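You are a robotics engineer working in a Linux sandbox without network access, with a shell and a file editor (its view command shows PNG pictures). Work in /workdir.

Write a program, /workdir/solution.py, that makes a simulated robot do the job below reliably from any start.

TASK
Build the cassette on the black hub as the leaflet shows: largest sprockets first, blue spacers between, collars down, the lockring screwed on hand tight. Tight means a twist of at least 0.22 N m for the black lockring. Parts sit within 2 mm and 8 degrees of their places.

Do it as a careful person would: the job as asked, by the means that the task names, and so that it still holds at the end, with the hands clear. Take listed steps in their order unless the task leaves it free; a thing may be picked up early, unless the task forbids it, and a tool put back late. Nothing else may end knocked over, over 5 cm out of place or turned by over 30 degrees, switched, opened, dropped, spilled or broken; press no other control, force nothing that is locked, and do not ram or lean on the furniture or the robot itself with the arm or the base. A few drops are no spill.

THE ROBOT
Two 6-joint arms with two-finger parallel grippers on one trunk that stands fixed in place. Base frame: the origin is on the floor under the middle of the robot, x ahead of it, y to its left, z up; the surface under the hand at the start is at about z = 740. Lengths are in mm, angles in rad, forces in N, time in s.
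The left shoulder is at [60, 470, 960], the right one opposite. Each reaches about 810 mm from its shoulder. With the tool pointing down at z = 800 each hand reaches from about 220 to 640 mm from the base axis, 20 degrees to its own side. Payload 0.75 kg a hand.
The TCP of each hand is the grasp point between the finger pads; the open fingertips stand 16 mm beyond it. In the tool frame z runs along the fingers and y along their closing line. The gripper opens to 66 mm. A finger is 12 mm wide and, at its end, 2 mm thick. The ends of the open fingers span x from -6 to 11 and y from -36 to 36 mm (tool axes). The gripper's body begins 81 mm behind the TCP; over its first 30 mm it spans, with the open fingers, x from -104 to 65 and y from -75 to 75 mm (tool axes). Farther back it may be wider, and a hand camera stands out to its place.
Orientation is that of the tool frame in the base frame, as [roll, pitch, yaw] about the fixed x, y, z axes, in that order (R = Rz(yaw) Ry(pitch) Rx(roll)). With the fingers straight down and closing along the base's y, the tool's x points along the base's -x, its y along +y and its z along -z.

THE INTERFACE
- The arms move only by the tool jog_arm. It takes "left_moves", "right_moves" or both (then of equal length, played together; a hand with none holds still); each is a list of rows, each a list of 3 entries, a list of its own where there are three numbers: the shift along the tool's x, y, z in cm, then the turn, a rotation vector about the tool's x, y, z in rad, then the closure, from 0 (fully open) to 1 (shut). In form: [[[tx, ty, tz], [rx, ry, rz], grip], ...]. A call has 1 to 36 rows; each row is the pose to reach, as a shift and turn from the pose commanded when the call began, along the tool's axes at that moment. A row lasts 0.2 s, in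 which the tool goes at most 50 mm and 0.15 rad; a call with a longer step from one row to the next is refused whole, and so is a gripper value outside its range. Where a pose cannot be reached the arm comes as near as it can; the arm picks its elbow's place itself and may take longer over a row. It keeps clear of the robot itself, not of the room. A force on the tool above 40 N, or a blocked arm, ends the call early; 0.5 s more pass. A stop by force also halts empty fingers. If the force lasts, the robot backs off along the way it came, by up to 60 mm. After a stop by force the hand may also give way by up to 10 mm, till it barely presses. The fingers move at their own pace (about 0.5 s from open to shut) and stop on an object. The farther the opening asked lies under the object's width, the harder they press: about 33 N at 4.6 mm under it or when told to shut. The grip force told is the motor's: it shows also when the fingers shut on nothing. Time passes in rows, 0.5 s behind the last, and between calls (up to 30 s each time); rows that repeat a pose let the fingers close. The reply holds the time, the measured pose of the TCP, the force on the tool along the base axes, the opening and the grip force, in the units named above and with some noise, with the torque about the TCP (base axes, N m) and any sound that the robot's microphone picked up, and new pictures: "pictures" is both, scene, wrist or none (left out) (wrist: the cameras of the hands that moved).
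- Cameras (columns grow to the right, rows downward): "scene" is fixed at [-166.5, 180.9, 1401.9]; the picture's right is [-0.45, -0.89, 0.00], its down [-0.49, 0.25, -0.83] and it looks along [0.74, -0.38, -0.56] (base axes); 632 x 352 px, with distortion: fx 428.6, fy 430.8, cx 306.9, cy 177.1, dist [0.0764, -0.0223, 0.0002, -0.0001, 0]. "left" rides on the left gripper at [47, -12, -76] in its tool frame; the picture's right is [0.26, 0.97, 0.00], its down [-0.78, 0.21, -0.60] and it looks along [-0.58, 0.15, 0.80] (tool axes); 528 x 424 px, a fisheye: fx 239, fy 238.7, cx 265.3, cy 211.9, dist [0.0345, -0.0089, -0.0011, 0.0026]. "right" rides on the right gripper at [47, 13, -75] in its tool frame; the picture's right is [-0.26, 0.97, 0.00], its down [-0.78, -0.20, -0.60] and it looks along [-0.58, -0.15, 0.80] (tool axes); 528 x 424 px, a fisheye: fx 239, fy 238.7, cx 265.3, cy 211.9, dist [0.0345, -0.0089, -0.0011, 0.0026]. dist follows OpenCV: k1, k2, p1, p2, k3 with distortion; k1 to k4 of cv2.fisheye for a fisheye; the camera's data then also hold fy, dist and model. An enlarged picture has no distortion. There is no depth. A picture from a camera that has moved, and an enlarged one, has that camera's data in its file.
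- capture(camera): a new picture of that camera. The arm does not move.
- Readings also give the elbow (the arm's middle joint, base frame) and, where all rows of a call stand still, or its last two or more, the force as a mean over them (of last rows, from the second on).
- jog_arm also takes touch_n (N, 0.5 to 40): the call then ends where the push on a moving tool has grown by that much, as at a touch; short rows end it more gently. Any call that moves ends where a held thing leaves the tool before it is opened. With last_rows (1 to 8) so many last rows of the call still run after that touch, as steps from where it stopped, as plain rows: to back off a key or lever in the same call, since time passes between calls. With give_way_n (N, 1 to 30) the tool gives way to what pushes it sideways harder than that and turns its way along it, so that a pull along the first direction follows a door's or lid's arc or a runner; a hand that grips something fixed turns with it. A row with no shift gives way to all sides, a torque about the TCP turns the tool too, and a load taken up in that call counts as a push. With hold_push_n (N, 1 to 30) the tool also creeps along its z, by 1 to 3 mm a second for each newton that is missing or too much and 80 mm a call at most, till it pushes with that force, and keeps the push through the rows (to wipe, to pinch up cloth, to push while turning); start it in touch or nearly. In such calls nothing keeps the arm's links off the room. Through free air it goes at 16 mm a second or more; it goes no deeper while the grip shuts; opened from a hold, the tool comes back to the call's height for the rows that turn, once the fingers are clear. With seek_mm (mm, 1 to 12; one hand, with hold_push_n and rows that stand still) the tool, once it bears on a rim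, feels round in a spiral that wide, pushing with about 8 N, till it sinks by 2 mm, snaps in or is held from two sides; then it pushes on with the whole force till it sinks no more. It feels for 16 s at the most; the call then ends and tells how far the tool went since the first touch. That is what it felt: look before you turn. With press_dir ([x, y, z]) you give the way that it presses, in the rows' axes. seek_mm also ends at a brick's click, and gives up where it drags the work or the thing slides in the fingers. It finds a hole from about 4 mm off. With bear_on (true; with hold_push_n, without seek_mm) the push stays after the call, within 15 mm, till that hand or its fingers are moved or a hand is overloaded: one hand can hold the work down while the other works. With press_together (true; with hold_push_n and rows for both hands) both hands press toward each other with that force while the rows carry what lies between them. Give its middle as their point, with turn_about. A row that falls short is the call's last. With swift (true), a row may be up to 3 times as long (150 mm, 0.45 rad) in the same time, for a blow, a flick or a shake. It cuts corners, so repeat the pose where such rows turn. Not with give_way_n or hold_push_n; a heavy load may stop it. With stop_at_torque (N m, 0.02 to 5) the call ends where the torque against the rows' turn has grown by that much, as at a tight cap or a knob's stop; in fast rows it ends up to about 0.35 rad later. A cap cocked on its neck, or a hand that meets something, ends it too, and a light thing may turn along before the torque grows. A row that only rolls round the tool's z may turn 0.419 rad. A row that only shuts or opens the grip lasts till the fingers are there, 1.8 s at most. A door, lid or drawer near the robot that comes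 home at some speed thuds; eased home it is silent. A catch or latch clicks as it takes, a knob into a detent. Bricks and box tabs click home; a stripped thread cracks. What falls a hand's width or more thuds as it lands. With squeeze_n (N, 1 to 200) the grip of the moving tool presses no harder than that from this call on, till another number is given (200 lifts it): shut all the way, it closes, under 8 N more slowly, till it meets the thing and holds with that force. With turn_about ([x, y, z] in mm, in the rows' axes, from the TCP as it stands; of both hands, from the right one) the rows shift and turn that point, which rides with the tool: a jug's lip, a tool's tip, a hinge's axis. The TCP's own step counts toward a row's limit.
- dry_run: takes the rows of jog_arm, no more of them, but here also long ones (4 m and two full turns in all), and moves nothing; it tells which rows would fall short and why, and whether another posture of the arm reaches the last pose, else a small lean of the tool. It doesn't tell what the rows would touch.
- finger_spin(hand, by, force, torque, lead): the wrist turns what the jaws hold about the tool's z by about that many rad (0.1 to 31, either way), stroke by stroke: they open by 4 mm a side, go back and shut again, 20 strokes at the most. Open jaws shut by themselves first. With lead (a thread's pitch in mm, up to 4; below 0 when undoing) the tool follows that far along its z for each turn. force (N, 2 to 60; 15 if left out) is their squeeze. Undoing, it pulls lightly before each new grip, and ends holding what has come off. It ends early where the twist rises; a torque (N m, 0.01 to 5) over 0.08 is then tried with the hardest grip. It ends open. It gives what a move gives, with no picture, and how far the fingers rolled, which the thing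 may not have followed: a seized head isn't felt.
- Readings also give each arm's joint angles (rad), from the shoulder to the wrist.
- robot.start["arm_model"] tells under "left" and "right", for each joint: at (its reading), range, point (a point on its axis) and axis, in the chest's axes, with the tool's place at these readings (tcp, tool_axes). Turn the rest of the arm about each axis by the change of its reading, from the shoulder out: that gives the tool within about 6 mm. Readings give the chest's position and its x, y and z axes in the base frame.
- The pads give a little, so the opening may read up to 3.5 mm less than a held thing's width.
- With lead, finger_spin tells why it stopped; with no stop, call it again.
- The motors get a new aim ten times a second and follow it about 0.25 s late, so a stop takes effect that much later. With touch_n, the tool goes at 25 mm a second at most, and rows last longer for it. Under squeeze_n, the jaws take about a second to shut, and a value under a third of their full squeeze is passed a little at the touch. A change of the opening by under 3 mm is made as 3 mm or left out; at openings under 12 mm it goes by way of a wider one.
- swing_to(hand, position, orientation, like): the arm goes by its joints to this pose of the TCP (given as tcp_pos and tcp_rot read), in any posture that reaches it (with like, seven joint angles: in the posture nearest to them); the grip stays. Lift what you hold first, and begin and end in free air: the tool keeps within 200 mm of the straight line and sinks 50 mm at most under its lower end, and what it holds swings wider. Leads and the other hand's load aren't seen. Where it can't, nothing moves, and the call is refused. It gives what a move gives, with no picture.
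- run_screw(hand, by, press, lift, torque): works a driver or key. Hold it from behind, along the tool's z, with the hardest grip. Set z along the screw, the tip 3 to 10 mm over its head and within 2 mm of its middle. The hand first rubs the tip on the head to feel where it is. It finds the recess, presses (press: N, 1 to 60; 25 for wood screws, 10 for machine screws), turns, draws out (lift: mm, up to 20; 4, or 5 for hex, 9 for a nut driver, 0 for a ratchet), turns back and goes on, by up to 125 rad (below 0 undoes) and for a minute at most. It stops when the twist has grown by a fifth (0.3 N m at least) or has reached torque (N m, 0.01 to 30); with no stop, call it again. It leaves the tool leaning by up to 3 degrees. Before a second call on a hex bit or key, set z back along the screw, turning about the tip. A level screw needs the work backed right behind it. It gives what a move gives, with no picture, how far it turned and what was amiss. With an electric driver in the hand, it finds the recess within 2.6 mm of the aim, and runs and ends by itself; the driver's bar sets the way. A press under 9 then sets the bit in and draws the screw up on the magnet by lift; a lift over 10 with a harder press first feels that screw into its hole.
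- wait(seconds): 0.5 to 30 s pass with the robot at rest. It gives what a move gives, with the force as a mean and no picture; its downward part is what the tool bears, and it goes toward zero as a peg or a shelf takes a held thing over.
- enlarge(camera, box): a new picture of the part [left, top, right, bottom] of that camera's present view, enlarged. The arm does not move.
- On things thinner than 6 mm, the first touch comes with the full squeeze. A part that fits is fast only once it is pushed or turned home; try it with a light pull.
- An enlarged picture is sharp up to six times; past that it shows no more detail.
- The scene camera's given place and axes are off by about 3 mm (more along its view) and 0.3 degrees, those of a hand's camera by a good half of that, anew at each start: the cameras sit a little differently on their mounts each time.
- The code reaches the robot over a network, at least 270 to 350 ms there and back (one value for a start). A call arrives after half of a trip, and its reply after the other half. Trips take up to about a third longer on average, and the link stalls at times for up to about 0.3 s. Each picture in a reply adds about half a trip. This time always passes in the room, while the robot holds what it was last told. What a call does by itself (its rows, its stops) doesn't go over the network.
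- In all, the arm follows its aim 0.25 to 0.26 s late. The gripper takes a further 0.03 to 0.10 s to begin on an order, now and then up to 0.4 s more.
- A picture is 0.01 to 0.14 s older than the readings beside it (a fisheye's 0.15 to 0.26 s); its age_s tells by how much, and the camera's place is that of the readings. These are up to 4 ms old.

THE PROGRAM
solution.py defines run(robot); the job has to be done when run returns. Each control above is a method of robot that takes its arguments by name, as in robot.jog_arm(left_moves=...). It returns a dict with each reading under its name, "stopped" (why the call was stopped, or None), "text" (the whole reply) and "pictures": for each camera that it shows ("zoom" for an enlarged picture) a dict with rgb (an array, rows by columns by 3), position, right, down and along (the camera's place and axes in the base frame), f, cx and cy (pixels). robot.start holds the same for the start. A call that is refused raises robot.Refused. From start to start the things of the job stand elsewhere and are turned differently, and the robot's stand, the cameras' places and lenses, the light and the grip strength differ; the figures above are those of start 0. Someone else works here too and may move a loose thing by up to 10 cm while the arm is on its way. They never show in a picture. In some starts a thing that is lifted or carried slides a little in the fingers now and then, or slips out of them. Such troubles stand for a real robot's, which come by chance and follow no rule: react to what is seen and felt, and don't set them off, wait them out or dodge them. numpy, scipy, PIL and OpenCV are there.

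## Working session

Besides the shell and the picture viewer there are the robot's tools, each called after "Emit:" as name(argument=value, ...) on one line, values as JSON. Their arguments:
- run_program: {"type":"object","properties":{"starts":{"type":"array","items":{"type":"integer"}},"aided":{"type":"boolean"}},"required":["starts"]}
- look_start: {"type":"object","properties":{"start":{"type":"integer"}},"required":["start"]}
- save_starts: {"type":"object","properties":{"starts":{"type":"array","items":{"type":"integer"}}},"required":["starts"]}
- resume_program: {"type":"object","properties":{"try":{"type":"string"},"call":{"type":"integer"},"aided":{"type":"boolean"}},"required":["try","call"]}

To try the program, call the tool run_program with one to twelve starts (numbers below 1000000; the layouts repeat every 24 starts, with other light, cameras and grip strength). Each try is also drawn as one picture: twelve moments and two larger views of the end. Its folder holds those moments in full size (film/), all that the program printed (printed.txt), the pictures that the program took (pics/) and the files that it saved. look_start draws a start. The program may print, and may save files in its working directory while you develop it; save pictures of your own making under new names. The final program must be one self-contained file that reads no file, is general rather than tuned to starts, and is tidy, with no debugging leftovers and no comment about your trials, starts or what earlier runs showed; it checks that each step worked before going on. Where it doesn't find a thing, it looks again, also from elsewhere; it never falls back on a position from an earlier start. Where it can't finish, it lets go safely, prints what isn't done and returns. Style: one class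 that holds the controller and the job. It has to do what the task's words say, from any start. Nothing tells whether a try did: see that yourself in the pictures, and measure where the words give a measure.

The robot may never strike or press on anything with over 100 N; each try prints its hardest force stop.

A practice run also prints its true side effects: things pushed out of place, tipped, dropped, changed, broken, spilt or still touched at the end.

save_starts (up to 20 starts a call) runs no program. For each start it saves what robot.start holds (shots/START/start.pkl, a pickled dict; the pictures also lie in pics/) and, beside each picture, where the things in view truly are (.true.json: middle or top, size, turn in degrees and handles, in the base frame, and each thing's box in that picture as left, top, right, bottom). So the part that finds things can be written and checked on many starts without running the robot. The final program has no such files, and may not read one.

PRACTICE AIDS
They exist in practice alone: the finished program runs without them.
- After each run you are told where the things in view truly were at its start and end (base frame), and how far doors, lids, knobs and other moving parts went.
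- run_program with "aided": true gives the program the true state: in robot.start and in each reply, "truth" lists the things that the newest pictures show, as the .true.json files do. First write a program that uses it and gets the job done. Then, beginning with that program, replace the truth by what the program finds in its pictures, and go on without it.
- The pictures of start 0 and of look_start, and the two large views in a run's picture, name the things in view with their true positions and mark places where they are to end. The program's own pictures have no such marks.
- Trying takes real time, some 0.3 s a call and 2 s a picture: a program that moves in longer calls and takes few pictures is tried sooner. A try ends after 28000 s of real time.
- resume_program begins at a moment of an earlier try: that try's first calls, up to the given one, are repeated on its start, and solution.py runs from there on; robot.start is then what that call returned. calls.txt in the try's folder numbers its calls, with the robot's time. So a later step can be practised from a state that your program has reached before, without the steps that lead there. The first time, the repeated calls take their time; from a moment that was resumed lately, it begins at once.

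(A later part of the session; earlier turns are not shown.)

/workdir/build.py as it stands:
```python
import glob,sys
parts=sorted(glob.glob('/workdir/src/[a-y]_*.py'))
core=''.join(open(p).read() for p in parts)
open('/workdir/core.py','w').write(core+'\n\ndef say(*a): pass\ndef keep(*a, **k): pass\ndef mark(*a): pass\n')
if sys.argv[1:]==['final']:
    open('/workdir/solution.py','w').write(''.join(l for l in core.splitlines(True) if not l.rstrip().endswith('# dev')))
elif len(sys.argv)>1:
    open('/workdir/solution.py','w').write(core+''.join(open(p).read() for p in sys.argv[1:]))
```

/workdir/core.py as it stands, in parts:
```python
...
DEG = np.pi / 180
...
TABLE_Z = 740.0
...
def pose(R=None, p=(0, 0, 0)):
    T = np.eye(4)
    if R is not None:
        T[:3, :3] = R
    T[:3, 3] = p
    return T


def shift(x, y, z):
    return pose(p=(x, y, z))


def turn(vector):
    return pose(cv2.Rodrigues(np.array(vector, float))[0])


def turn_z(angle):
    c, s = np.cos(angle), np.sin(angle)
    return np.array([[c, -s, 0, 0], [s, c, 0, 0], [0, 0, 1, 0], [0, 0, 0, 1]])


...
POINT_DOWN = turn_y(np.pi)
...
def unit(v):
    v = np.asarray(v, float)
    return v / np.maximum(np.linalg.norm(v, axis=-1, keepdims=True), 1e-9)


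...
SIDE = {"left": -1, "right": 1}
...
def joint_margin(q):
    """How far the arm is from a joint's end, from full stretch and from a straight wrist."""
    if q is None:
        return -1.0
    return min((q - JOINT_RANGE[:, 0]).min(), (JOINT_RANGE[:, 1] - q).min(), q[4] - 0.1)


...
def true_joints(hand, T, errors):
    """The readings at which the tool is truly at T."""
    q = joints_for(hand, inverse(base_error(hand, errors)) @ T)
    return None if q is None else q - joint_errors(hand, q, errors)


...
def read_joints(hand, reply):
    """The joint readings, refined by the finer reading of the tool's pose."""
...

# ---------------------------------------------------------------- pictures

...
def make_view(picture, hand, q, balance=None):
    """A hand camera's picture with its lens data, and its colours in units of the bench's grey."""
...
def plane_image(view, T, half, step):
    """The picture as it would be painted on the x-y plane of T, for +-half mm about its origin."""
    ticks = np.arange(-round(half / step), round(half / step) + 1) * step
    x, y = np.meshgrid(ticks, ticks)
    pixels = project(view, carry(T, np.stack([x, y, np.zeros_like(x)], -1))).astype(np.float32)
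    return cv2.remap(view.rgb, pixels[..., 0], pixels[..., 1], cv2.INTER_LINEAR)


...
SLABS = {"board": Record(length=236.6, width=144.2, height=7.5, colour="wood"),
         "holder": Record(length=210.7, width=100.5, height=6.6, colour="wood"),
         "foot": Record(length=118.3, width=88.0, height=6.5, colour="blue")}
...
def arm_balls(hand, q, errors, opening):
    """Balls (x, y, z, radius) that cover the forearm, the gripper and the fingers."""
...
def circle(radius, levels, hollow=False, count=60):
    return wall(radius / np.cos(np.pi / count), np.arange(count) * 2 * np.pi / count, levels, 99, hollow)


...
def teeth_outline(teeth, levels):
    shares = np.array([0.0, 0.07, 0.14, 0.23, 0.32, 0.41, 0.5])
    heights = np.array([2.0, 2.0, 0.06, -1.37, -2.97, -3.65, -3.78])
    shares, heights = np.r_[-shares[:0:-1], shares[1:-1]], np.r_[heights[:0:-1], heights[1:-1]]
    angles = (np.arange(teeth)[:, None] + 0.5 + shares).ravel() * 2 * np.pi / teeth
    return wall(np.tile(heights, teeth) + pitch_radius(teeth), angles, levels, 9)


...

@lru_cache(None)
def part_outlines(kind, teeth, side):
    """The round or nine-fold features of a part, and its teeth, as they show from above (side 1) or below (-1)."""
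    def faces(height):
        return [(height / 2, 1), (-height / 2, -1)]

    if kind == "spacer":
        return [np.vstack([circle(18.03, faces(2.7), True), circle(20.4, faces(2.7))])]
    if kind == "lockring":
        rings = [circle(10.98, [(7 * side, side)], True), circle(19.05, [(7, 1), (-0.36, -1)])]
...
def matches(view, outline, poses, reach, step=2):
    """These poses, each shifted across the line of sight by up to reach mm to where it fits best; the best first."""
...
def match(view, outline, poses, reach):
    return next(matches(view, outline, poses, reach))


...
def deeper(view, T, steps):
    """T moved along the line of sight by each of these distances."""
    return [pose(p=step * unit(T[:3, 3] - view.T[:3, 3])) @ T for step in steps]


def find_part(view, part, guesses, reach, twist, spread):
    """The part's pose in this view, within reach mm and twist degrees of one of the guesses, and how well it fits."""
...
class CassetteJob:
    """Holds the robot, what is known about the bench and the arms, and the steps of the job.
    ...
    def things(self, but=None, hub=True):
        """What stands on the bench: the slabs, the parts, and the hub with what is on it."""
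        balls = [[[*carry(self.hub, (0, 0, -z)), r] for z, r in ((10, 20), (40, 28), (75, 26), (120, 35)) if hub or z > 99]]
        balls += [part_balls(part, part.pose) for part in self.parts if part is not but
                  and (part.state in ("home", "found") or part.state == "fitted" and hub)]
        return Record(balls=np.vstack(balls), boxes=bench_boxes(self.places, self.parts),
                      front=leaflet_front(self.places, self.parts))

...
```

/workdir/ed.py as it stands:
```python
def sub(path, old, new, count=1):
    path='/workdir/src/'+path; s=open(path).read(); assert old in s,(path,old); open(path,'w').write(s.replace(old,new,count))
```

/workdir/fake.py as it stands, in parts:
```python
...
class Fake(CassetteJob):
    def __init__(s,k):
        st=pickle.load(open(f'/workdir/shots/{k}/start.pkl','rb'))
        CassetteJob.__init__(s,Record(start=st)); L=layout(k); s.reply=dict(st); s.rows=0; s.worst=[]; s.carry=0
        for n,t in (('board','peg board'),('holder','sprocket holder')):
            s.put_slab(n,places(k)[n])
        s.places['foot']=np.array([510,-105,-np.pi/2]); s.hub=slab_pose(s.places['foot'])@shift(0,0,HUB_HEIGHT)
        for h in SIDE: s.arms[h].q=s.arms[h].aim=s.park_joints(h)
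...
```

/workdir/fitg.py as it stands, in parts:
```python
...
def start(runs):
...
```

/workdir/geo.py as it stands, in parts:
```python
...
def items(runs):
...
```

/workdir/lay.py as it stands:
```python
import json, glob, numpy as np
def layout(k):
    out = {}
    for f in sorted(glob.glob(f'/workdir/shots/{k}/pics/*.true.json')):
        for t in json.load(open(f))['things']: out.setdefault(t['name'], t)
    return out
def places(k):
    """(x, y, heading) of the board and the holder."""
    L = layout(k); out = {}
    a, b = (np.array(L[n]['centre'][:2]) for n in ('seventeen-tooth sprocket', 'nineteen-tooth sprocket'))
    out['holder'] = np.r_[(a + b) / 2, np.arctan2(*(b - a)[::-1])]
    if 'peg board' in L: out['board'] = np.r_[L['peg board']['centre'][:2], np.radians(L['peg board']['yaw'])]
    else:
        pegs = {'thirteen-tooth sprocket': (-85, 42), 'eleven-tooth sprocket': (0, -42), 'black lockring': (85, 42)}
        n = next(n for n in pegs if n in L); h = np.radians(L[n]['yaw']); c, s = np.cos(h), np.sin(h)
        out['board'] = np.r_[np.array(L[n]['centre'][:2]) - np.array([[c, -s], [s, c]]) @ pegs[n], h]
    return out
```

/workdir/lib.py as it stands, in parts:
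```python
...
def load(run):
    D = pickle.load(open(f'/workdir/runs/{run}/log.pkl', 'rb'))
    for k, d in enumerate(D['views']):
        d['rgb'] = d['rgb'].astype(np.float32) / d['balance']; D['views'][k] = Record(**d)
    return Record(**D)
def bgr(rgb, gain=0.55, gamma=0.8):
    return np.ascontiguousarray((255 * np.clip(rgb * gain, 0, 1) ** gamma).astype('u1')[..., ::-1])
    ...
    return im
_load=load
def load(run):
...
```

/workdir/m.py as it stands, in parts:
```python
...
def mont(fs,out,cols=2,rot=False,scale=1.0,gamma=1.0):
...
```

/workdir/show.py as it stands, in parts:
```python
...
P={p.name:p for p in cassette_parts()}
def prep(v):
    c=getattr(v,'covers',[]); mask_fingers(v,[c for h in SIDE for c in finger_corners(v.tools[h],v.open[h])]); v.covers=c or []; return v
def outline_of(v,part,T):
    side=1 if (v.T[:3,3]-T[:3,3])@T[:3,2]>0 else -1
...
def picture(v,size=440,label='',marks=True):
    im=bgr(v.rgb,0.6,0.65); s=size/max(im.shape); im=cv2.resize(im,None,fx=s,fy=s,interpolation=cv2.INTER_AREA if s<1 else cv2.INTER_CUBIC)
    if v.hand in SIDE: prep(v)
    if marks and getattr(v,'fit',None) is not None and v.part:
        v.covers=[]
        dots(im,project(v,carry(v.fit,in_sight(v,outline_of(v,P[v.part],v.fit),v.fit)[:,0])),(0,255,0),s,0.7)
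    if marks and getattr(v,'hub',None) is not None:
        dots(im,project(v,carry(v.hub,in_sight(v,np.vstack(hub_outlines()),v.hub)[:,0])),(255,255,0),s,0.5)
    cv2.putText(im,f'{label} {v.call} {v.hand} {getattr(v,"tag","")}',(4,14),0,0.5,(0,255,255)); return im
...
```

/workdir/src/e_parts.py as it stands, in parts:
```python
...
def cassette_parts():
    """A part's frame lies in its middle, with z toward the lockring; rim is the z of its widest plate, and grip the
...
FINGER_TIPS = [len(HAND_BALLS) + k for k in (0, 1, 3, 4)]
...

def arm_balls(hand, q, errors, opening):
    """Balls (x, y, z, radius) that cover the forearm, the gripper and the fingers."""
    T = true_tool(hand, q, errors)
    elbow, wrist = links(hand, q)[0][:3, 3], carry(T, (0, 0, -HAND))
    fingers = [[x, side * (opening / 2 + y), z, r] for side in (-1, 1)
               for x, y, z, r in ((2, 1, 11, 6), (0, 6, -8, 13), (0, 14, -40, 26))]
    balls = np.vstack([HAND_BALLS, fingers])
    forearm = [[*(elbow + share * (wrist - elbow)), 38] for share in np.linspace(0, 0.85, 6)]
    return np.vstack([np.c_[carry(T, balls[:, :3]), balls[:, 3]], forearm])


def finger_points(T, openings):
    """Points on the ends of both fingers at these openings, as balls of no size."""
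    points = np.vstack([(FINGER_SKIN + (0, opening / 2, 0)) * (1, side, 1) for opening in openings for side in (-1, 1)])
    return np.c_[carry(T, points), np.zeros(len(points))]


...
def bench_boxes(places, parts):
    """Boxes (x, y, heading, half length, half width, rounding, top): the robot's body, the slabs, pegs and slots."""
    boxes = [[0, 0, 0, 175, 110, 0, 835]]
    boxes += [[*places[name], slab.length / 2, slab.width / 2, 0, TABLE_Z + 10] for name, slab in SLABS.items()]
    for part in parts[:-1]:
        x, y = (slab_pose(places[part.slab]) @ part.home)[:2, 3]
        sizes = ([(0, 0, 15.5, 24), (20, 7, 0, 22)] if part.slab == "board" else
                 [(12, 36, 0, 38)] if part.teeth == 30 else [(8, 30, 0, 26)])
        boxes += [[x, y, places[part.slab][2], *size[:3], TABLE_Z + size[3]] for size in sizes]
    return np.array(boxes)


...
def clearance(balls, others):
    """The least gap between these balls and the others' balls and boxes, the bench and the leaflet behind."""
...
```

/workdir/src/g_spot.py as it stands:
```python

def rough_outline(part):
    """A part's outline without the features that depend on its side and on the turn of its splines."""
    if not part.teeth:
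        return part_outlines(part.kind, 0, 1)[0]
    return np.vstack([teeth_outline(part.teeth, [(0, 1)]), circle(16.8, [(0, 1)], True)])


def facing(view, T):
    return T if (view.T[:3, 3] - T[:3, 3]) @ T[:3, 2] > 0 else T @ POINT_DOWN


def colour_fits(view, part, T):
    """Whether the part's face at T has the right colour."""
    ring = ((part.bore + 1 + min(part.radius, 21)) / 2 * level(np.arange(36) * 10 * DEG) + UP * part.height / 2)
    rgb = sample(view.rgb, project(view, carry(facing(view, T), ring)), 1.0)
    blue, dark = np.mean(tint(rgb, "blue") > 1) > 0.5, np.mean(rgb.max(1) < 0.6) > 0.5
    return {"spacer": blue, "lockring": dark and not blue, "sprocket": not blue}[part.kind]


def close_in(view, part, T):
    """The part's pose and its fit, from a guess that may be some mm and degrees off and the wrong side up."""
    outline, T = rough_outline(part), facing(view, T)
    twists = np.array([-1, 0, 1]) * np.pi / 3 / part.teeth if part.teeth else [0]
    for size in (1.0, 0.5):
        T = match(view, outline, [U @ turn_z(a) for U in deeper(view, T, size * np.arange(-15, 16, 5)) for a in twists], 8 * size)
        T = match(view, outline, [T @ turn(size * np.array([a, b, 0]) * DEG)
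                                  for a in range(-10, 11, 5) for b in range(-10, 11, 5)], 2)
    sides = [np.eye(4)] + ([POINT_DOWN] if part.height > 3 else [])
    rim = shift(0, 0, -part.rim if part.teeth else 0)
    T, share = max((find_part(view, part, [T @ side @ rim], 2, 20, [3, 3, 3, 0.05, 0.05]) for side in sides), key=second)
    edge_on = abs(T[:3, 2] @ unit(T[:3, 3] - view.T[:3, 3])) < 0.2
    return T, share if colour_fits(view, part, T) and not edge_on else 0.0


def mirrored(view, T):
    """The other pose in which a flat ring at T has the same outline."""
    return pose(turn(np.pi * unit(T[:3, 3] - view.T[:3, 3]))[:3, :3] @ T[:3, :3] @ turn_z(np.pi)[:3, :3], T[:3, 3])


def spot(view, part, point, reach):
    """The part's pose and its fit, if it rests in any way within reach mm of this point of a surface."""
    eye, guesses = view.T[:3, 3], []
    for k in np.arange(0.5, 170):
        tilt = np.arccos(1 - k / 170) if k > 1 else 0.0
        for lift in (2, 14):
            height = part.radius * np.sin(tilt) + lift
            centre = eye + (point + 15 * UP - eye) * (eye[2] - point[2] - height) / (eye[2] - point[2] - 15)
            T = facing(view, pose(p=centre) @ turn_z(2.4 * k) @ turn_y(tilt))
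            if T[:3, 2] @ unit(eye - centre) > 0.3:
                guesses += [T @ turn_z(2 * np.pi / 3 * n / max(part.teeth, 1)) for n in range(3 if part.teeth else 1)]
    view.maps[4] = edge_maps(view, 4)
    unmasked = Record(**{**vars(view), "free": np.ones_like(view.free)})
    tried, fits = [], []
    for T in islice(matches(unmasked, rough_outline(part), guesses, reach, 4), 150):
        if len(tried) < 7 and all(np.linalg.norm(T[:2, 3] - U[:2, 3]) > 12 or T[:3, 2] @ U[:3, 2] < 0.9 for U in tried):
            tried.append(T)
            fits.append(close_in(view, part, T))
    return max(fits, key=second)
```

View /workdir/v/m.png

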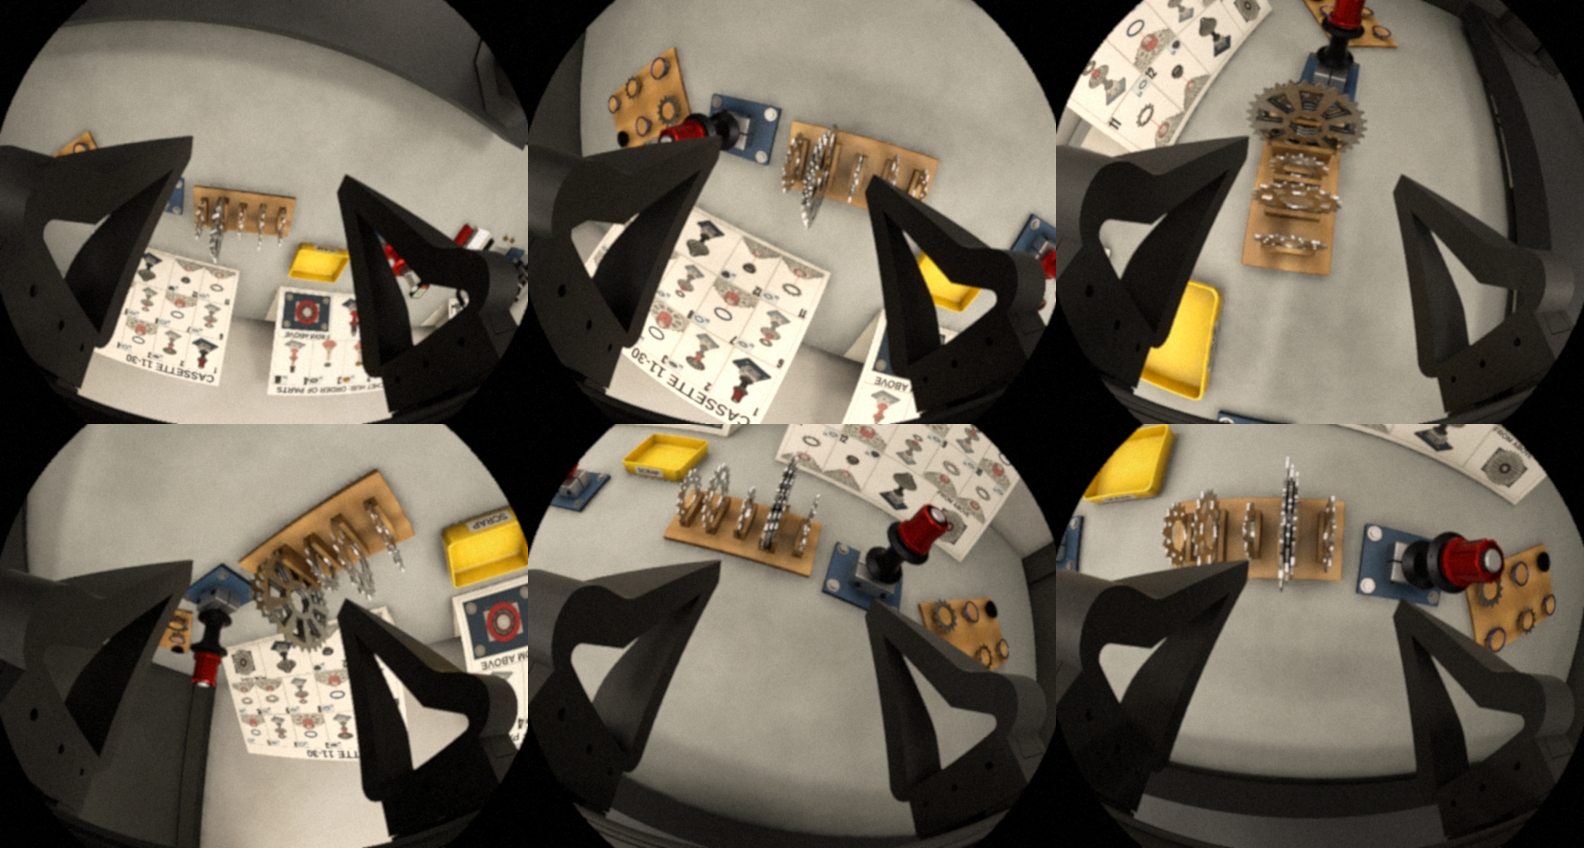

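```bash
cd /workdir && python3 - <<'E'
from lib import *
D=load('031_start3')
for n in (1172,1173,1176,1177,1178):
    name,k,r=D.log[n-1]
    if 'left_tcp_pos' not in r: continue
    q=read_joints('left',r); print(n,name,q/DEG, r['left_ft_force'], r['left_moment'])
    if n==1173:
        print(np.round(arm_balls('left',q,D.errors['left'],12)))
for n in range(1140,1150): print(n,D.log[n-1][0],D.log[n-1][2].get('left_tcp_pos'),D.log[n-1][2].get('left_joint angles'))
E
python3 - <<'E'
import cv2,m,glob
fs=sorted(glob.glob('/workdir/shots/*/pics/*left.png'))
print(fs[:3],len(fs))
import json
for f in fs:
    j=json.load(open(f[:-4]+'.json')); j=j.get('camera',j) if isinstance(j.get('camera'),dict) else j
    print(f.split('/')[3],j.get('position'),end='; ')
E
```

```text
1173 jog_arm [ 7.71 30.29 94.04 50.7  72.64 67.8 ] [8.0, -1.8, -0.8] [0.04, -0.12, 0.21]
[[ 544.  321.  944.   22.]
 [ 516.  325.  946.   22.]
 [ 487.  330.  948.   22.]
 [ 459.  334.  950.   22.]
 [ 430.  339.  952.   22.]
 [ 484.  291.  986.   25.]
 [ 496.  396.  925.   24.]
 [ 497.  414.  895.   30.]
 [ 493.  358.  968.   38.]
 [ 500.  388.  993.   38.]
 [ 506.  418. 1019.   38.]
 [ 478.  255.  888.    6.]
 [ 487.  270.  898.   13.]
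 [ 500.  293.  918.   26.]
 [ 465.  257.  889.    6.]
 [ 463.  273.  900.   13.]
 [ 460.  299.  921.   26.]
 [ 261.  443. 1189.   38.]
 [ 303.  438. 1160.   38.]
 [ 344.  434. 1132.   38.]
 [ 386.  429. 1103.   38.]
 [ 428.  425. 1075.   38.]
 [ 469.  420. 1046.   38.]]
1176 jog_arm [ 7.3  30.13 93.01 49.77 76.99 67.91] [-3.1, -14.9, -11.3] [-1.49, 0.45, -0.3]
1177 jog_arm [32.62 24.71 85.49 18.11 51.37 82.31] [4.1, -3.2, 1.2] [0.14, 0.16, -0.09]
1140 enlarge None None
1141 enlarge None None
1142 enlarge None None
1143 enlarge None None
1144 enlarge None None
1145 enlarge None None
1146 enlarge None None
1147 jog_arm [300.8, 419.8, 1080.3] [0.204, -0.37, 0.0, 1.88, 0.002, 1.635, 0.206]
1148 jog_arm [300.8, 419.8, 1080.3] [0.204, -0.37, 0.0, 1.88, 0.002, 1.635, 0.206]
1149 enlarge None None
['/workdir/shots/0/pics/000_left.png', '/workdir/shots/1/pics/000_left.png', '/workdir/shots/10/pics/000_left.png'] 24
0 [291.8, 89.9, 1117.3]; 1 [239.4, 34.6, 1116.5]; 10 [304.9, 679.2, 1104.0]; 11 [285.9, 108.7, 1117.7]; 12 [288.6, 99.5, 1116.7]; 13 [225.1, 90.1, 1180.7]; 14 [226.7, 85.1, 1175.4]; 15 [227.6, 84.0, 1182.1]; 16 [237.9, 41.8, 1117.4]; 17 [285.5, 109.9, 1117.6]; 18 [291.9, 92.6, 1117.5]; 19 [236.5, 52.5, 1173.6]; 2 [237.1, 49.1, 1116.8]; 20 [291.3, 92.8, 1117.2]; 21 [292.5, 87.6, 1116.1]; 22 [235.6, 53.3, 1147.5]; 23 [290.3, 96.2, 1116.7]; 3 [231.4, 71.7, 1154.9]; 4 [237.2, 48.1, 1116.6]; 5 [289.4, 101.3, 1117.4]; 6 [241.1, 27.1, 1116.8]; 7 [236.7, 47.6, 1154.4]; 8 [288.0, 101.3, 1117.5]; 9 [294.1, 85.6, 1117.4]; 
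```

```bash
cd /workdir && python3 - <<'E'
from lib import *
import pickle
ims=[]
for k,cam in ((10,'left'),(3,'left'),(3,'right'),(13,'right')):
    s=pickle.load(open(f'shots/{k}/start.pkl','rb'))
    q=read_joints(cam,s); v=make_view(s['pictures'][cam],cam,q)
    im=bgr(plane_image(v,shift(450,0,740),900,2.0))
    for x in range(-400,1400,100):
        p=int((x-450+900)/2); cv2.line(im,(p,0),(p,900),(0,160,0),1); cv2.putText(im,str(x),(p,12),0,0.4,(0,255,255))
    for y in range(-900,900,100):
        p=int((y+900)/2); cv2.line(im,(0,p),(900,p),(0,160,0),1); cv2.putText(im,str(y),(230,p),0,0.4,(0,255,255))
    ims.append(im[:,200:680])
m.mont(ims,'v/m.png',4)
E
```

```text
(no output)
```

View /workdir/v/m.png

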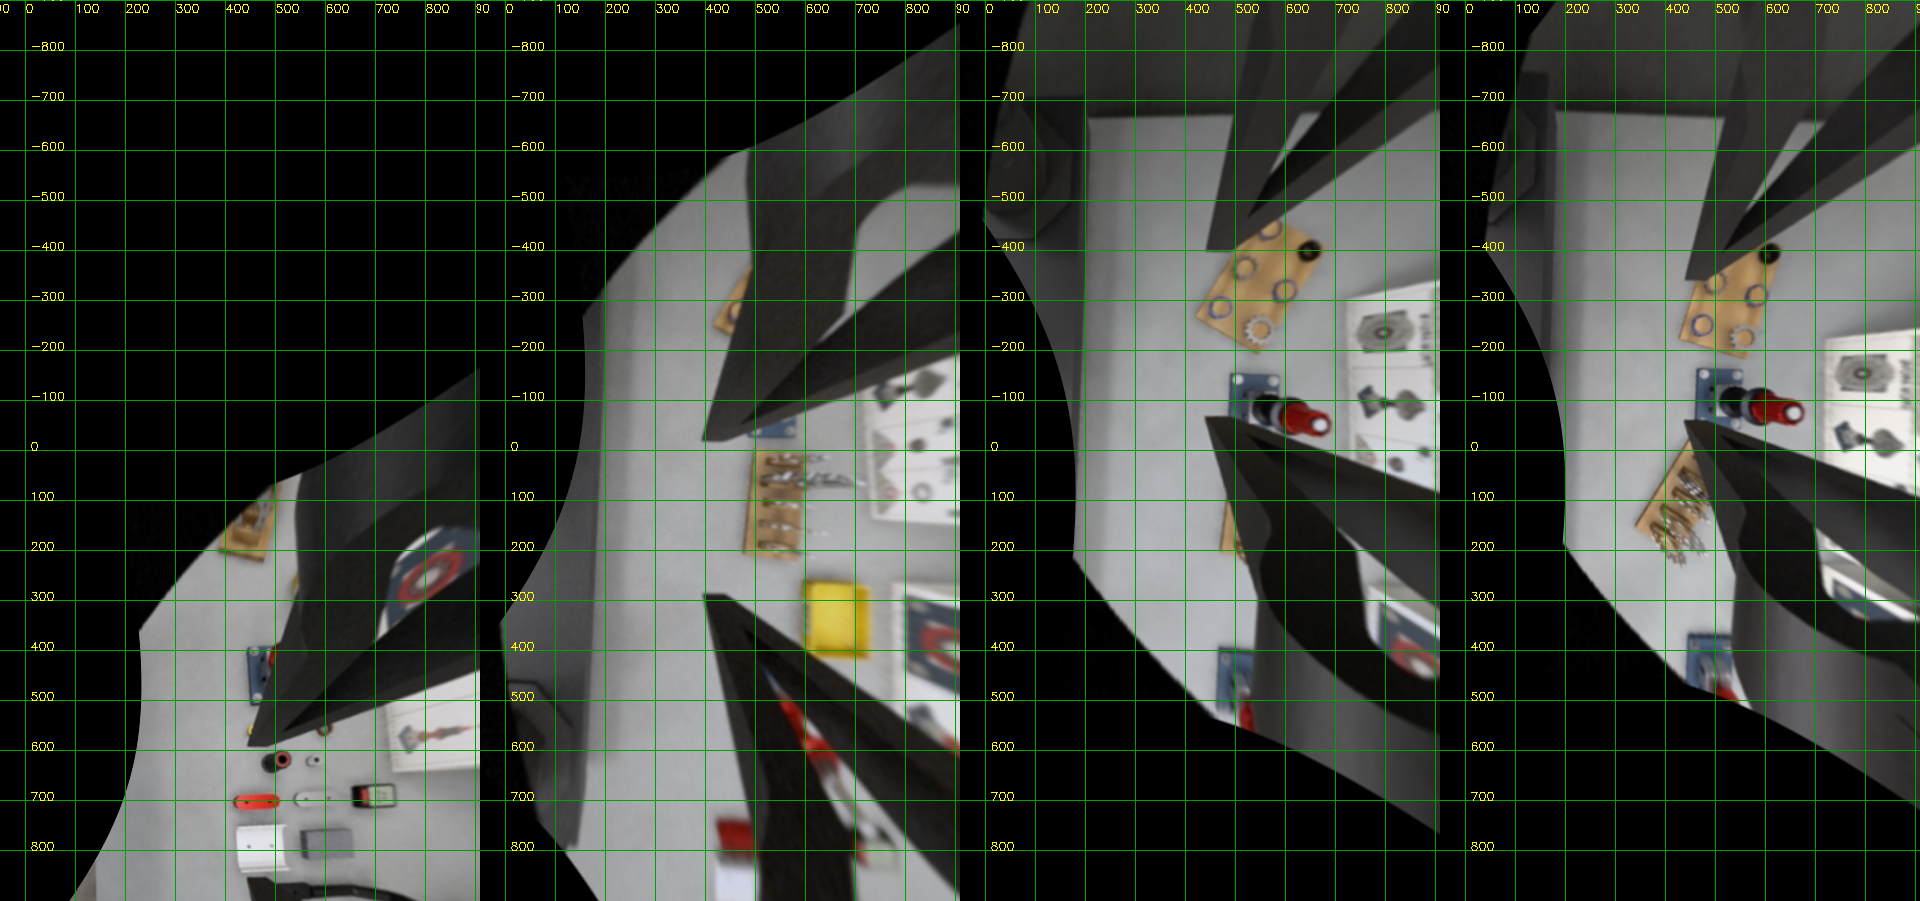

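```bash
cd /workdir && cat fake.py fake2.py ed.py; cat t_spot.py | head -50
```

```text
"""Kinematic stand-in robot for planning checks."""
import core, sys, time, numpy as np, pickle
from core import *
from lay import layout, places
np.set_printoptions(linewidth=200, suppress=True, precision=2)
LOGS=[]
def say(*a): LOGS.append(' '.join(str(round(float(x),2)) if isinstance(x,(float,np.floating)) else str(x) for x in a))
core.say=say; core.deeper=lambda view,T,steps:[T]
class Fake(CassetteJob):
    def __init__(s,k):
        st=pickle.load(open(f'/workdir/shots/{k}/start.pkl','rb'))
        CassetteJob.__init__(s,Record(start=st)); L=layout(k); s.reply=dict(st); s.rows=0; s.worst=[]; s.carry=0
        for n,t in (('board','peg board'),('holder','sprocket holder')):
            s.put_slab(n,places(k)[n])
        s.places['foot']=np.array([510,-105,-np.pi/2]); s.hub=slab_pose(s.places['foot'])@shift(0,0,HUB_HEIGHT)
        for h in SIDE: s.arms[h].q=s.arms[h].aim=s.park_joints(h)
    def follow(s,hand,path,rest=True):
        for q in path: assert joint_margin(q)>0.02,(hand,q/DEG)
        a=s.arms[hand]
        if a.load: s.carry+=np.linalg.norm(np.diff([forward(hand,q)[:3,3] for q in [a.q]+path],axis=0),axis=1).sum()
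        a.q=path[-1]; s.rows+=len(path)+6; s.check_loads()
    def settle(s,hand,goal,point,sideways,heights,lift=0,tries=12): s.arms[hand].q=s.joints(hand,shift(0,0,lift)@goal)
    def rest(s,hand): pass
    def best_grasp(s,*a):
        g,sc=CassetteJob.best_grasp(s,*a)
        if g: s.w=g.width-0.3
        return g,sc
    def grip(s,hand,width,squeeze=200):
        s.reply[hand+'_opening']=width if width else s.w; return s.opening(hand)
    def zoom(s,hand,point,radius):
        a=s.arms[hand]; return Record(T=s.tool(hand)@a.mount)
    def see_hub(s,view,covers): return s.hub,0.7
    def press(s,part,depth,shifts): s.arms[part.hand].q=s.joints(part.hand,s.over_hub(part,max(-4,part.bottom)))
    def height_over_seat(s,part): return 0
    def tighten(s,ring):
        for a in (-STROKE,0,STROKE): say('  ring margin',joint_margin(s.joints('right',s.round_lockring(ring,a))))
core.find_part=lambda view,part,guesses,*a:(guesses[0],0.6)
if __name__=='__main__':
  for k in map(int,sys.argv[1:]):
    j=Fake(k); t0=time.time(); print('== layout',k,j.places['holder'],j.places['board'])
    for p in j.parts:
        LOGS.clear(); c=j.carry
        try: j.mount(p)
        except Exception as e: print('   FAIL',repr(e)); p.state='fitted'; j.arms[p.hand].load=None
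        print('  ',p.name.ljust(18),'carry',int(j.carry-c),'|'.join(l.strip() for l in LOGS if any(w in l for w in('grasp','lacks','meeting','margin'))))
    print('   rows',j.rows,'cpu',round(time.time()-t0))
from fake import *
import re
rng=np.random.default_rng(int(sys.argv[1]))
for n in range(int(sys.argv[2])):
    k=int(rng.integers(24)); j=Fake(k); i=int(rng.integers(11)); p=j.parts[i]
    for e in j.parts[:i]: j.count_as_fitted(e,0)
    while True:
        c=p.pose[:2,3]*0.5+np.array([510,-105])*0.5+rng.normal(0,90,2)
        flip=rng.random()<0.5; ok=False
        for z in (740,750):
            T=shift(*c,z+p.height/2)@turn_z(rng.uniform(0,6.3))@(POINT_DOWN if flip else np.eye(4))
            th=j.things(p); th.front=700
            pts=np.c_[carry(T,np.vstack([r*level(np.arange(24)*15*DEG) for r in(p.radius,p.radius/2)]))[:,:2],np.full(48,z+0.5),np.zeros(48)]
            if 0.4<clearance(pts,th)<0.6 and c[0]>250 and c[0]+p.radius<690: ok=True; break
        if ok: break
    p.state,p.pose='found',T; LOGS.clear(); t0=time.time(); err=''
    try: j.mount(p)
    except Exception as e: err='FAIL '+repr(e)
    print(k,p.name[:10],T[:3,3].round(),'flip' if flip else 'up',err,'|'.join(re.sub(r'\[.*','',l.strip()) for l in LOGS if any(w in l for w in('grasp','lacks','meeting'))),'cpu',round(time.time()-t0),flush=True)
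def sub(path, old, new, count=1):
    path='/workdir/src/'+path; s=open(path).read(); assert old in s,(path,old); open(path,'w').write(s.replace(old,new,count))
from show import *
import sys,time
tag=sys.argv[1]; ims=[]
for r in sys.argv[2:]:
    D=load('030_start'+r)
    for v in D.views:
        if getattr(v,'tag','')==tag:
            part=P[v.part]; prep(v); t0=time.time()
            for n,st,T in v.others:
                if n!=v.part and st=='home':
                    cv2.fillConvexPoly(v.free,cv2.convexHull(np.round(project(v,carry(T,(P[n].radius+3)*level(np.arange(24)*15*DEG)))).astype(np.int32)),0)
            at=getattr(v,'at',v.c); T,sh=spot(v,part,np.r_[at[:2],745.],45); t=v.truth
            print(r,v.call,v.part.ljust(18),'true tilt',t.get('tilt'),'share %.2f'%sh,None if T is None else (T[:3,3]-v.c,round(np.arccos(T[2,2])/DEG)),'%.1fs'%(time.time()-t0),flush=True)
            v.fit=T; im=picture(v,300,r); cv2.putText(im,f"{v.part[:9]} {sh:.2f}",(4,290),0,0.5,(0,255,255)); ims.append(im)
m.mont(ims,f'v/{tag}.png',6)
```

```bash
cd /workdir && cp -r src src_v6 && python3 - <<'E'
from ed import sub
sub('e_parts.py','''    """Boxes (x, y, heading, half length, half width, rounding, top): the robot's body, the slabs, pegs and slots."""
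    boxes = [[0, 0, 0, 175, 110, 0, 835]]
    boxes += [[*places[name], slab.length / 2, slab.width / 2, 0, TABLE_Z + 10] for name, slab in SLABS.items()]
''','''    """Boxes (x, y, heading, half length, half width, rounding, top) for the room, the slabs, pegs and slots."""
    boxes = KEEP_OUT + [[*places[name], slab.length / 2, slab.width / 2, 0, TABLE_Z + 10] for name, slab in SLABS.items()]
''')
sub('e_parts.py','''

def arm_balls(''','''KEEP_OUT = [[0, 0, 0, 175, 110, 0, 835],  # the robot's body
            [400, -760, 0, 600, 100, 0, 2000],  # the wall on the right
            [625, 300, 0, 55, 75, 0, 775],  # the next workplace: its tray, its hub and its parts
            [500, 435, 0, 0, 0, 50, 900],
            [570, 650, 0, 170, 130, 0, 800]]


def arm_balls(''')
E
python3 build.py; cat > dbg.py <<'E'
from lib import *
import sys
def job_from(run,n):
    job=CassetteJob.__new__(CassetteJob); vars(job).update(pickle.load(open(f'/workdir/runs/{run}/state_{n}.pkl','rb')))
    for p,f in zip(job.parts,cassette_parts()): p.grasps=f.grasps
    return job
def by_normal(c,n):
    n=unit(n); x=unit(np.cross(n,(0.3,1,0.1))); return pose(np.c_[x,np.cross(n,x),n],c)
E
python3 - <<'E'
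from dbg import *
j=job_from('031_start3',290); p=j.parts[4]; p.state,p.pose,p.tried='found',by_normal((518.75,-48.5,765),(0.01,.39,.92)),[]
o=j.things(p); R=[]
for h in SIDE:
  for g in p.grasps:
    T=p.pose@g.T; q=true_joints(h,T,j.errors[h]); m_=joint_margin(q)
    if m_<0.1: continue
    b=np.delete(arm_balls(h,q,j.errors[h],g.spread),FINGER_TIPS,0); cs=[clearance(b[k:k+1],o) for k in range(len(b))]
    tips=clearance(finger_points(T@shift(0,0,-2.2*g.press),(g.width,g.spread)),o)
    R.append((min(min(cs),tips),h,g.kind,g.worth,g.press,round(m_,2),round(min(cs),1),int(np.argmin(cs)),round(tips,1),T[:3,2].round(2),T[:3,1].round(2)))
for r in sorted(R,key=lambda r:-r[0])[:14]: print(r[1:])
E
```

```text
('left', 'wall', 0.06, 0.0, np.float64(0.17), np.float64(1.9), 5, np.float64(9.4), array([ 0.15, -0.75, -0.64]), array([-0.94, -0.3 ,  0.14]))
('left', 'wall', 0.03, 2.5, np.float64(0.17), np.float64(0.5), 5, np.float64(12.1), array([ 0.15, -0.75, -0.64]), array([-0.94, -0.3 ,  0.14]))
('left', 'wall', 0.06, 0.0, np.float64(0.2), np.float64(-4.5), 5, np.float64(-3.0), array([ 0.28, -0.68, -0.67]), array([-0.78, -0.57,  0.25]))
('left', 'wall', 0.03, 2.5, np.float64(0.2), np.float64(-5.5), 5, np.float64(0.5), array([ 0.28, -0.68, -0.67]), array([-0.78, -0.57,  0.25]))
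('left', 'wall', 0.1, 2.5, np.float64(0.11), np.float64(-8.6), 12, np.float64(-3.4), array([ 0.27, -0.59, -0.76]), array([ 0.67,  0.68, -0.3 ]))
('right', 'wall', 0.03, 2.5, np.float64(0.13), np.float64(-9.4), 0, np.float64(-7.5), array([ 0.69, -0.11, -0.72]), array([-0.25,  0.89, -0.38]))
('left', 'wall', 0.03, 2.5, np.float64(0.13), np.float64(-9.4), 0, np.float64(-7.5), array([ 0.69, -0.11, -0.72]), array([-0.25,  0.89, -0.38]))
('left', 'wall', 0.03, 2.5, np.float64(0.12), np.float64(-7.0), 5, np.float64(-10.2), array([ 0.39, -0.58, -0.72]), array([-0.54, -0.77,  0.33]))
('left', 'wall', 0.2, 0.0, np.float64(0.12), np.float64(-10.5), 12, np.float64(-4.8), array([ 0.27, -0.59, -0.76]), array([ 0.67,  0.68, -0.3 ]))
('right', 'wall', 0.06, 0.0, np.float64(0.12), np.float64(-10.7), 0, np.float64(-8.0), array([ 0.69, -0.11, -0.72]), array([-0.25,  0.89, -0.38]))
('left', 'wall', 0.06, 0.0, np.float64(0.12), np.float64(-10.7), 0, np.float64(-8.0), array([ 0.69, -0.11, -0.72]), array([-0.25,  0.89, -0.38]))
('right', 'wall', 0.06, 0.0, np.float64(0.28), np.float64(-12.0), 0, np.float64(-5.0), array([ 0.59,  0.09, -0.8 ]), array([-0.55,  0.77, -0.32]))
('right', 'wall', 0.03, 2.5, np.float64(0.29), np.float64(-12.4), 0, np.float64(-1.6), array([ 0.59,  0.09, -0.8 ]), array([-0.55,  0.77, -0.32]))
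('left', 'wall', 0.06, 2.5, np.float64(0.17), np.float64(-14.0), 12, np.float64(-4.2), array([ 0.36, -0.65, -0.67]), array([ 0.67,  0.68, -0.3 ]))
```

```bash
cd /workdir && python3 - <<'E'
from ed import sub
s=open('src/g_spot.py').read()
a=s.index('def rough_outline'); b=s.index('def facing')
s=s[:a]+'''@lru_cache(None)
def rough_outline(kind, teeth, side):
    """A part's outline without the features that depend on the turn of its splines."""
    if not teeth:
        return part_outlines(kind, 0, side)[0]
    return np.vstack([teeth_outline(teeth, [(0, side)]), circle(16.8, [(0, side)], True)])


'''+s[b:]
a=s.index('def close_in'); b=s.index('def mirrored')
s=s[:a]+'''def close_in(view, part, guess):
    """The part's pose and its fit, from a guess that may be some mm and degrees off and the wrong side up."""
    twists = np.array([-1, 0, 1]) * np.pi / 3 / part.teeth if part.teeth else [0]
    tilts = [np.array([a, b, 0]) * DEG for a in range(-10, 11, 5) for b in range(-10, 11, 5)]
    fits = []
    for side, flip in ((1, np.eye(4)), (-1, POINT_DOWN))[:1 + (part.height > 3)]:
        outline, T = rough_outline(part.kind, part.teeth, side), facing(view, guess) @ flip
        for size in (1.0, 0.5):
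            depths = deeper(view, T, size * np.arange(-15, 16, 5))
            T = match(view, outline, [U @ turn_z(a) for U in depths for a in twists], 8 * size)
            T = match(view, outline, [T @ turn(size * tilt) for tilt in tilts], 2)
        fits.append(find_part(view, part, [T @ shift(0, 0, -part.rim * bool(part.teeth))], 2, 20, [3, 3, 3, 0.05, 0.05]))
    T, share = max(fits, key=second)
    edge_on = abs(T[:3, 2] @ unit(T[:3, 3] - view.T[:3, 3])) < 0.2
    sunk = T[2, 3] - part.radius * np.hypot(*T[:2, 2]) < TABLE_Z - 9
    return T, share if colour_fits(view, part, T) and not edge_on and not sunk else 0.0


'''+s[b:]
s=s.replace('matches(unmasked, rough_outline(part), guesses','matches(unmasked, rough_outline(part.kind, part.teeth, 1), guesses')
open('src/g_spot.py','w').write(s)
E
python3 build.py; cat > t_conf.py <<'E'
from show import *
import time
ims=[]
for r in sys.argv[2:]:
  D=load(r); last=None
  for v in D.views:
    tag=getattr(v,'tag','')
    if tag=='spot': last=v
    if tag=='confirm' and sys.argv[1] in v.part:
        part=P[v.part]; prep(v); prep(last); t0=time.time()
        A,sa=close_in(last,part,last.fit)
        fits=[close_in(v,part,g) for g in (A,mirrored(last,A))]+[find_part(v,part,deeper(v,A,(-8,-4,0,4,8)),10,2,[3,3,3,.05,.05])]
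        T,sh=max(fits,key=second)
        print(v.call,v.part[:10],'first',A[:3,3],A[:3,2],round(sa,2),'|',[round(float(f[1]),2) for f in fits],T[:3,3],T[:3,2],'%.1fs'%(time.time()-t0))
        v.fit=T; ims.append(picture(v,300))
m.mont(ims[-18:],'v/m.png',6)
E
python3 t_conf.py lock 031_start3 031_start9; python3 t_conf.py 15 031_start3 031_start9
```

```text
bash:  6681 Killed                     python3 t_conf.py lock 031_start3 031_start9
bash:  6685 Killed                     python3 t_conf.py 15 031_start3 031_start9
```

```bash
cd /workdir && free -m | head -2; ls -la runs/031_start3/log.pkl; du -sh runs; df -h . | tail -1; python3 - <<'E'
s=open('lib.py').read()
s=s.replace("d['rgb'] = d['rgb'].astype(np.float32) / d['balance']; D['views'][k] = Record(**d)","D['views'][k] = Record(**d)")
s=s[:s.index('_load=load')]
open('lib.py','w').write(s)
s=open('show.py').read()
s=s.replace("def prep(v):\n","def prep(v):\n    if v.rgb.dtype==np.uint8: v.rgb=v.rgb.astype(np.float32)/v.balance\n")
s=s.replace("    im=bgr(v.rgb,0.6,0.65)","    prep(v); im=bgr(v.rgb,0.6,0.65)").replace("    if v.hand in SIDE: prep(v)\n","")
open('show.py','w').write(s)
E
python3 t_conf.py lock 031_start3; python3 t_conf.py 15 031_start3
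```

```text
               total        used        free      shared  buff/cache   available
Mem:            3984         373        3712          13          45        3611
-rw-r--r-- 1 agent agent 815257307 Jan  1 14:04 runs/031_start3/log.pkl
3.5G	runs
/dev/vda        252G  5.0G   77G   7% /
1697 lockring first [ 612.93 -307.47  743.46] [-0.18 -0.06  0.98] 0.45 | [0.37, 0.21, 0.23] [ 614.95 -307.24  744.99] [-0.02  0.05 -1.  ] 0.3s
1704 lockring first [ 615.58 -305.29  738.34] [-0.26 -0.26  0.93] 0.36 | [0.18, 0.25, 0.15] [ 614.28 -306.66  738.99] [-0.23  0.13  0.96] 0.2s
1725 lockring first [ 606.72 -307.23  755.21] [ 0.07 -0.35  0.93] 0.39 | [0.38, 0.0, 0.26] [ 612.04 -310.96  743.1 ] [-0.07 -0.15  0.99] 0.2s
1730 lockring first [ 615.91 -307.43  742.63] [-0.83 -0.2   0.53] 0.0 | [0.0, 0.31, 0.19] [ 614.72 -307.75  745.02] [-0.04 -0.05 -1.  ] 0.2s
1736 lockring first [ 613.12 -307.67  743.13] [-0.06 -0.14  0.99] 0.42 | [0.34, 0.28, 0.16] [ 614.75 -307.35  745.31] [-0.06  0.01 -1.  ] 0.3s
1761 lockring first [ 613.38 -307.91  740.96] [-0.17 -0.05  0.98] 0.46 | [0.43, 0.0, 0.34] [ 614.86 -308.    737.77] [-0.02  0.02  1.  ] 0.3s
1767 lockring first [ 614.21 -308.12  740.5 ] [-0.12 -0.1   0.99] 0.51 | [0.38, 0.3, 0.25] [ 614.93 -307.02  744.85] [-0.06  0.02 -1.  ] 0.3s
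748 15-tooth s first [513.78  80.01 782.62] [ 0.05 -1.   -0.02] 0.33 | [0.54, 0.14, 0.47] [514.21  80.97 780.92] [ 0.05 -1.   -0.01] 0.6s
775 15-tooth s first [513.83  79.69 782.43] [ 0.06 -1.   -0.02] 0.48 | [0.51, 0.13, 0.51] [514.99  80.43 782.08] [ 0.06 -1.   -0.01] 0.5s
870 15-tooth s first [515.38  81.63 781.26] [ 0.05 -1.   -0.01] 0.52 | [0.53, 0.09, 0.53] [515.55  80.44 781.62] [ 0.05 -1.   -0.01] 0.5s
942 15-tooth s first [514.69  82.13 781.35] [ 0.06 -1.   -0.  ] 0.46 | [0.53, 0.09, 0.52] [514.89  80.96 780.91] [ 0.05 -1.   -0.01] 0.5s
1247 15-tooth s first [514.33  79.87 781.75] [ 0.05 -1.   -0.02] 0.38 | [0.52, 0.11, 0.45] [515.13  80.49 781.83] [ 0.05 -1.   -0.01] 0.5s
1342 15-tooth s first [515.45  81.57 781.35] [ 0.05 -1.   -0.01] 0.49 | [0.53, 0.1, 0.53] [515.85  80.46 781.92] [ 0.05 -1.   -0.  ] 0.6s
1349 15-tooth s first [515.91  79.73 782.31] [-0.05  1.    0.  ] 0.3 | [0.36, 0.1, 0.37] [515.9   77.94 781.38] [-0.05  1.    0.01] 0.5s
1419 15-tooth s first [514.8   81.51 780.94] [ 0.06 -1.   -0.01] 0.46 | [0.54, 0.13, 0.55] [514.83  81.16 781.2 ] [ 0.05 -1.   -0.01] 0.5s
```

```bash
cd /workdir && python3 - <<'E'
from show import *
D=load('031_start3')
V=[v for v in D.views if getattr(v,'tag','')=='confirm' and v.part=='lockring']
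V2=[v for v in D.views if getattr(v,'tag','')=='spot' and v.part=='lockring'][:6]
import pickle
pickle.dump([vars(v) for v in V+V2],open('v/ring_views.pkl','wb'))
ims=[]
for v in V[:1]+V[2:4]:
    prep(v); T=shift(615,-307,745)@POINT_DOWN
    T,sh=find_part(v,P['lockring'],deeper(v,T,(-4,-2,0,2,4)),6,0,[3,3,3,.03,.03]); print(T[:3,3],T[:3,2],sh)
    v.fit=T; v.rgb=v.rgb*2; im=picture(v,1100)[200:950,200:900]; ims.append(im)
m.mont(ims,'v/m.png',3)
E
```

```text
[ 615.04 -307.28  744.68] [ 0.02 -0.02 -1.  ] 0.4778761061946903
[ 617.92 -303.1   737.95] [ 0.01  0.01 -1.  ] 0.47577092511013214
[ 615.09 -307.25  744.04] [ 0.01  0.02 -1.  ] 0.42920353982300885
```

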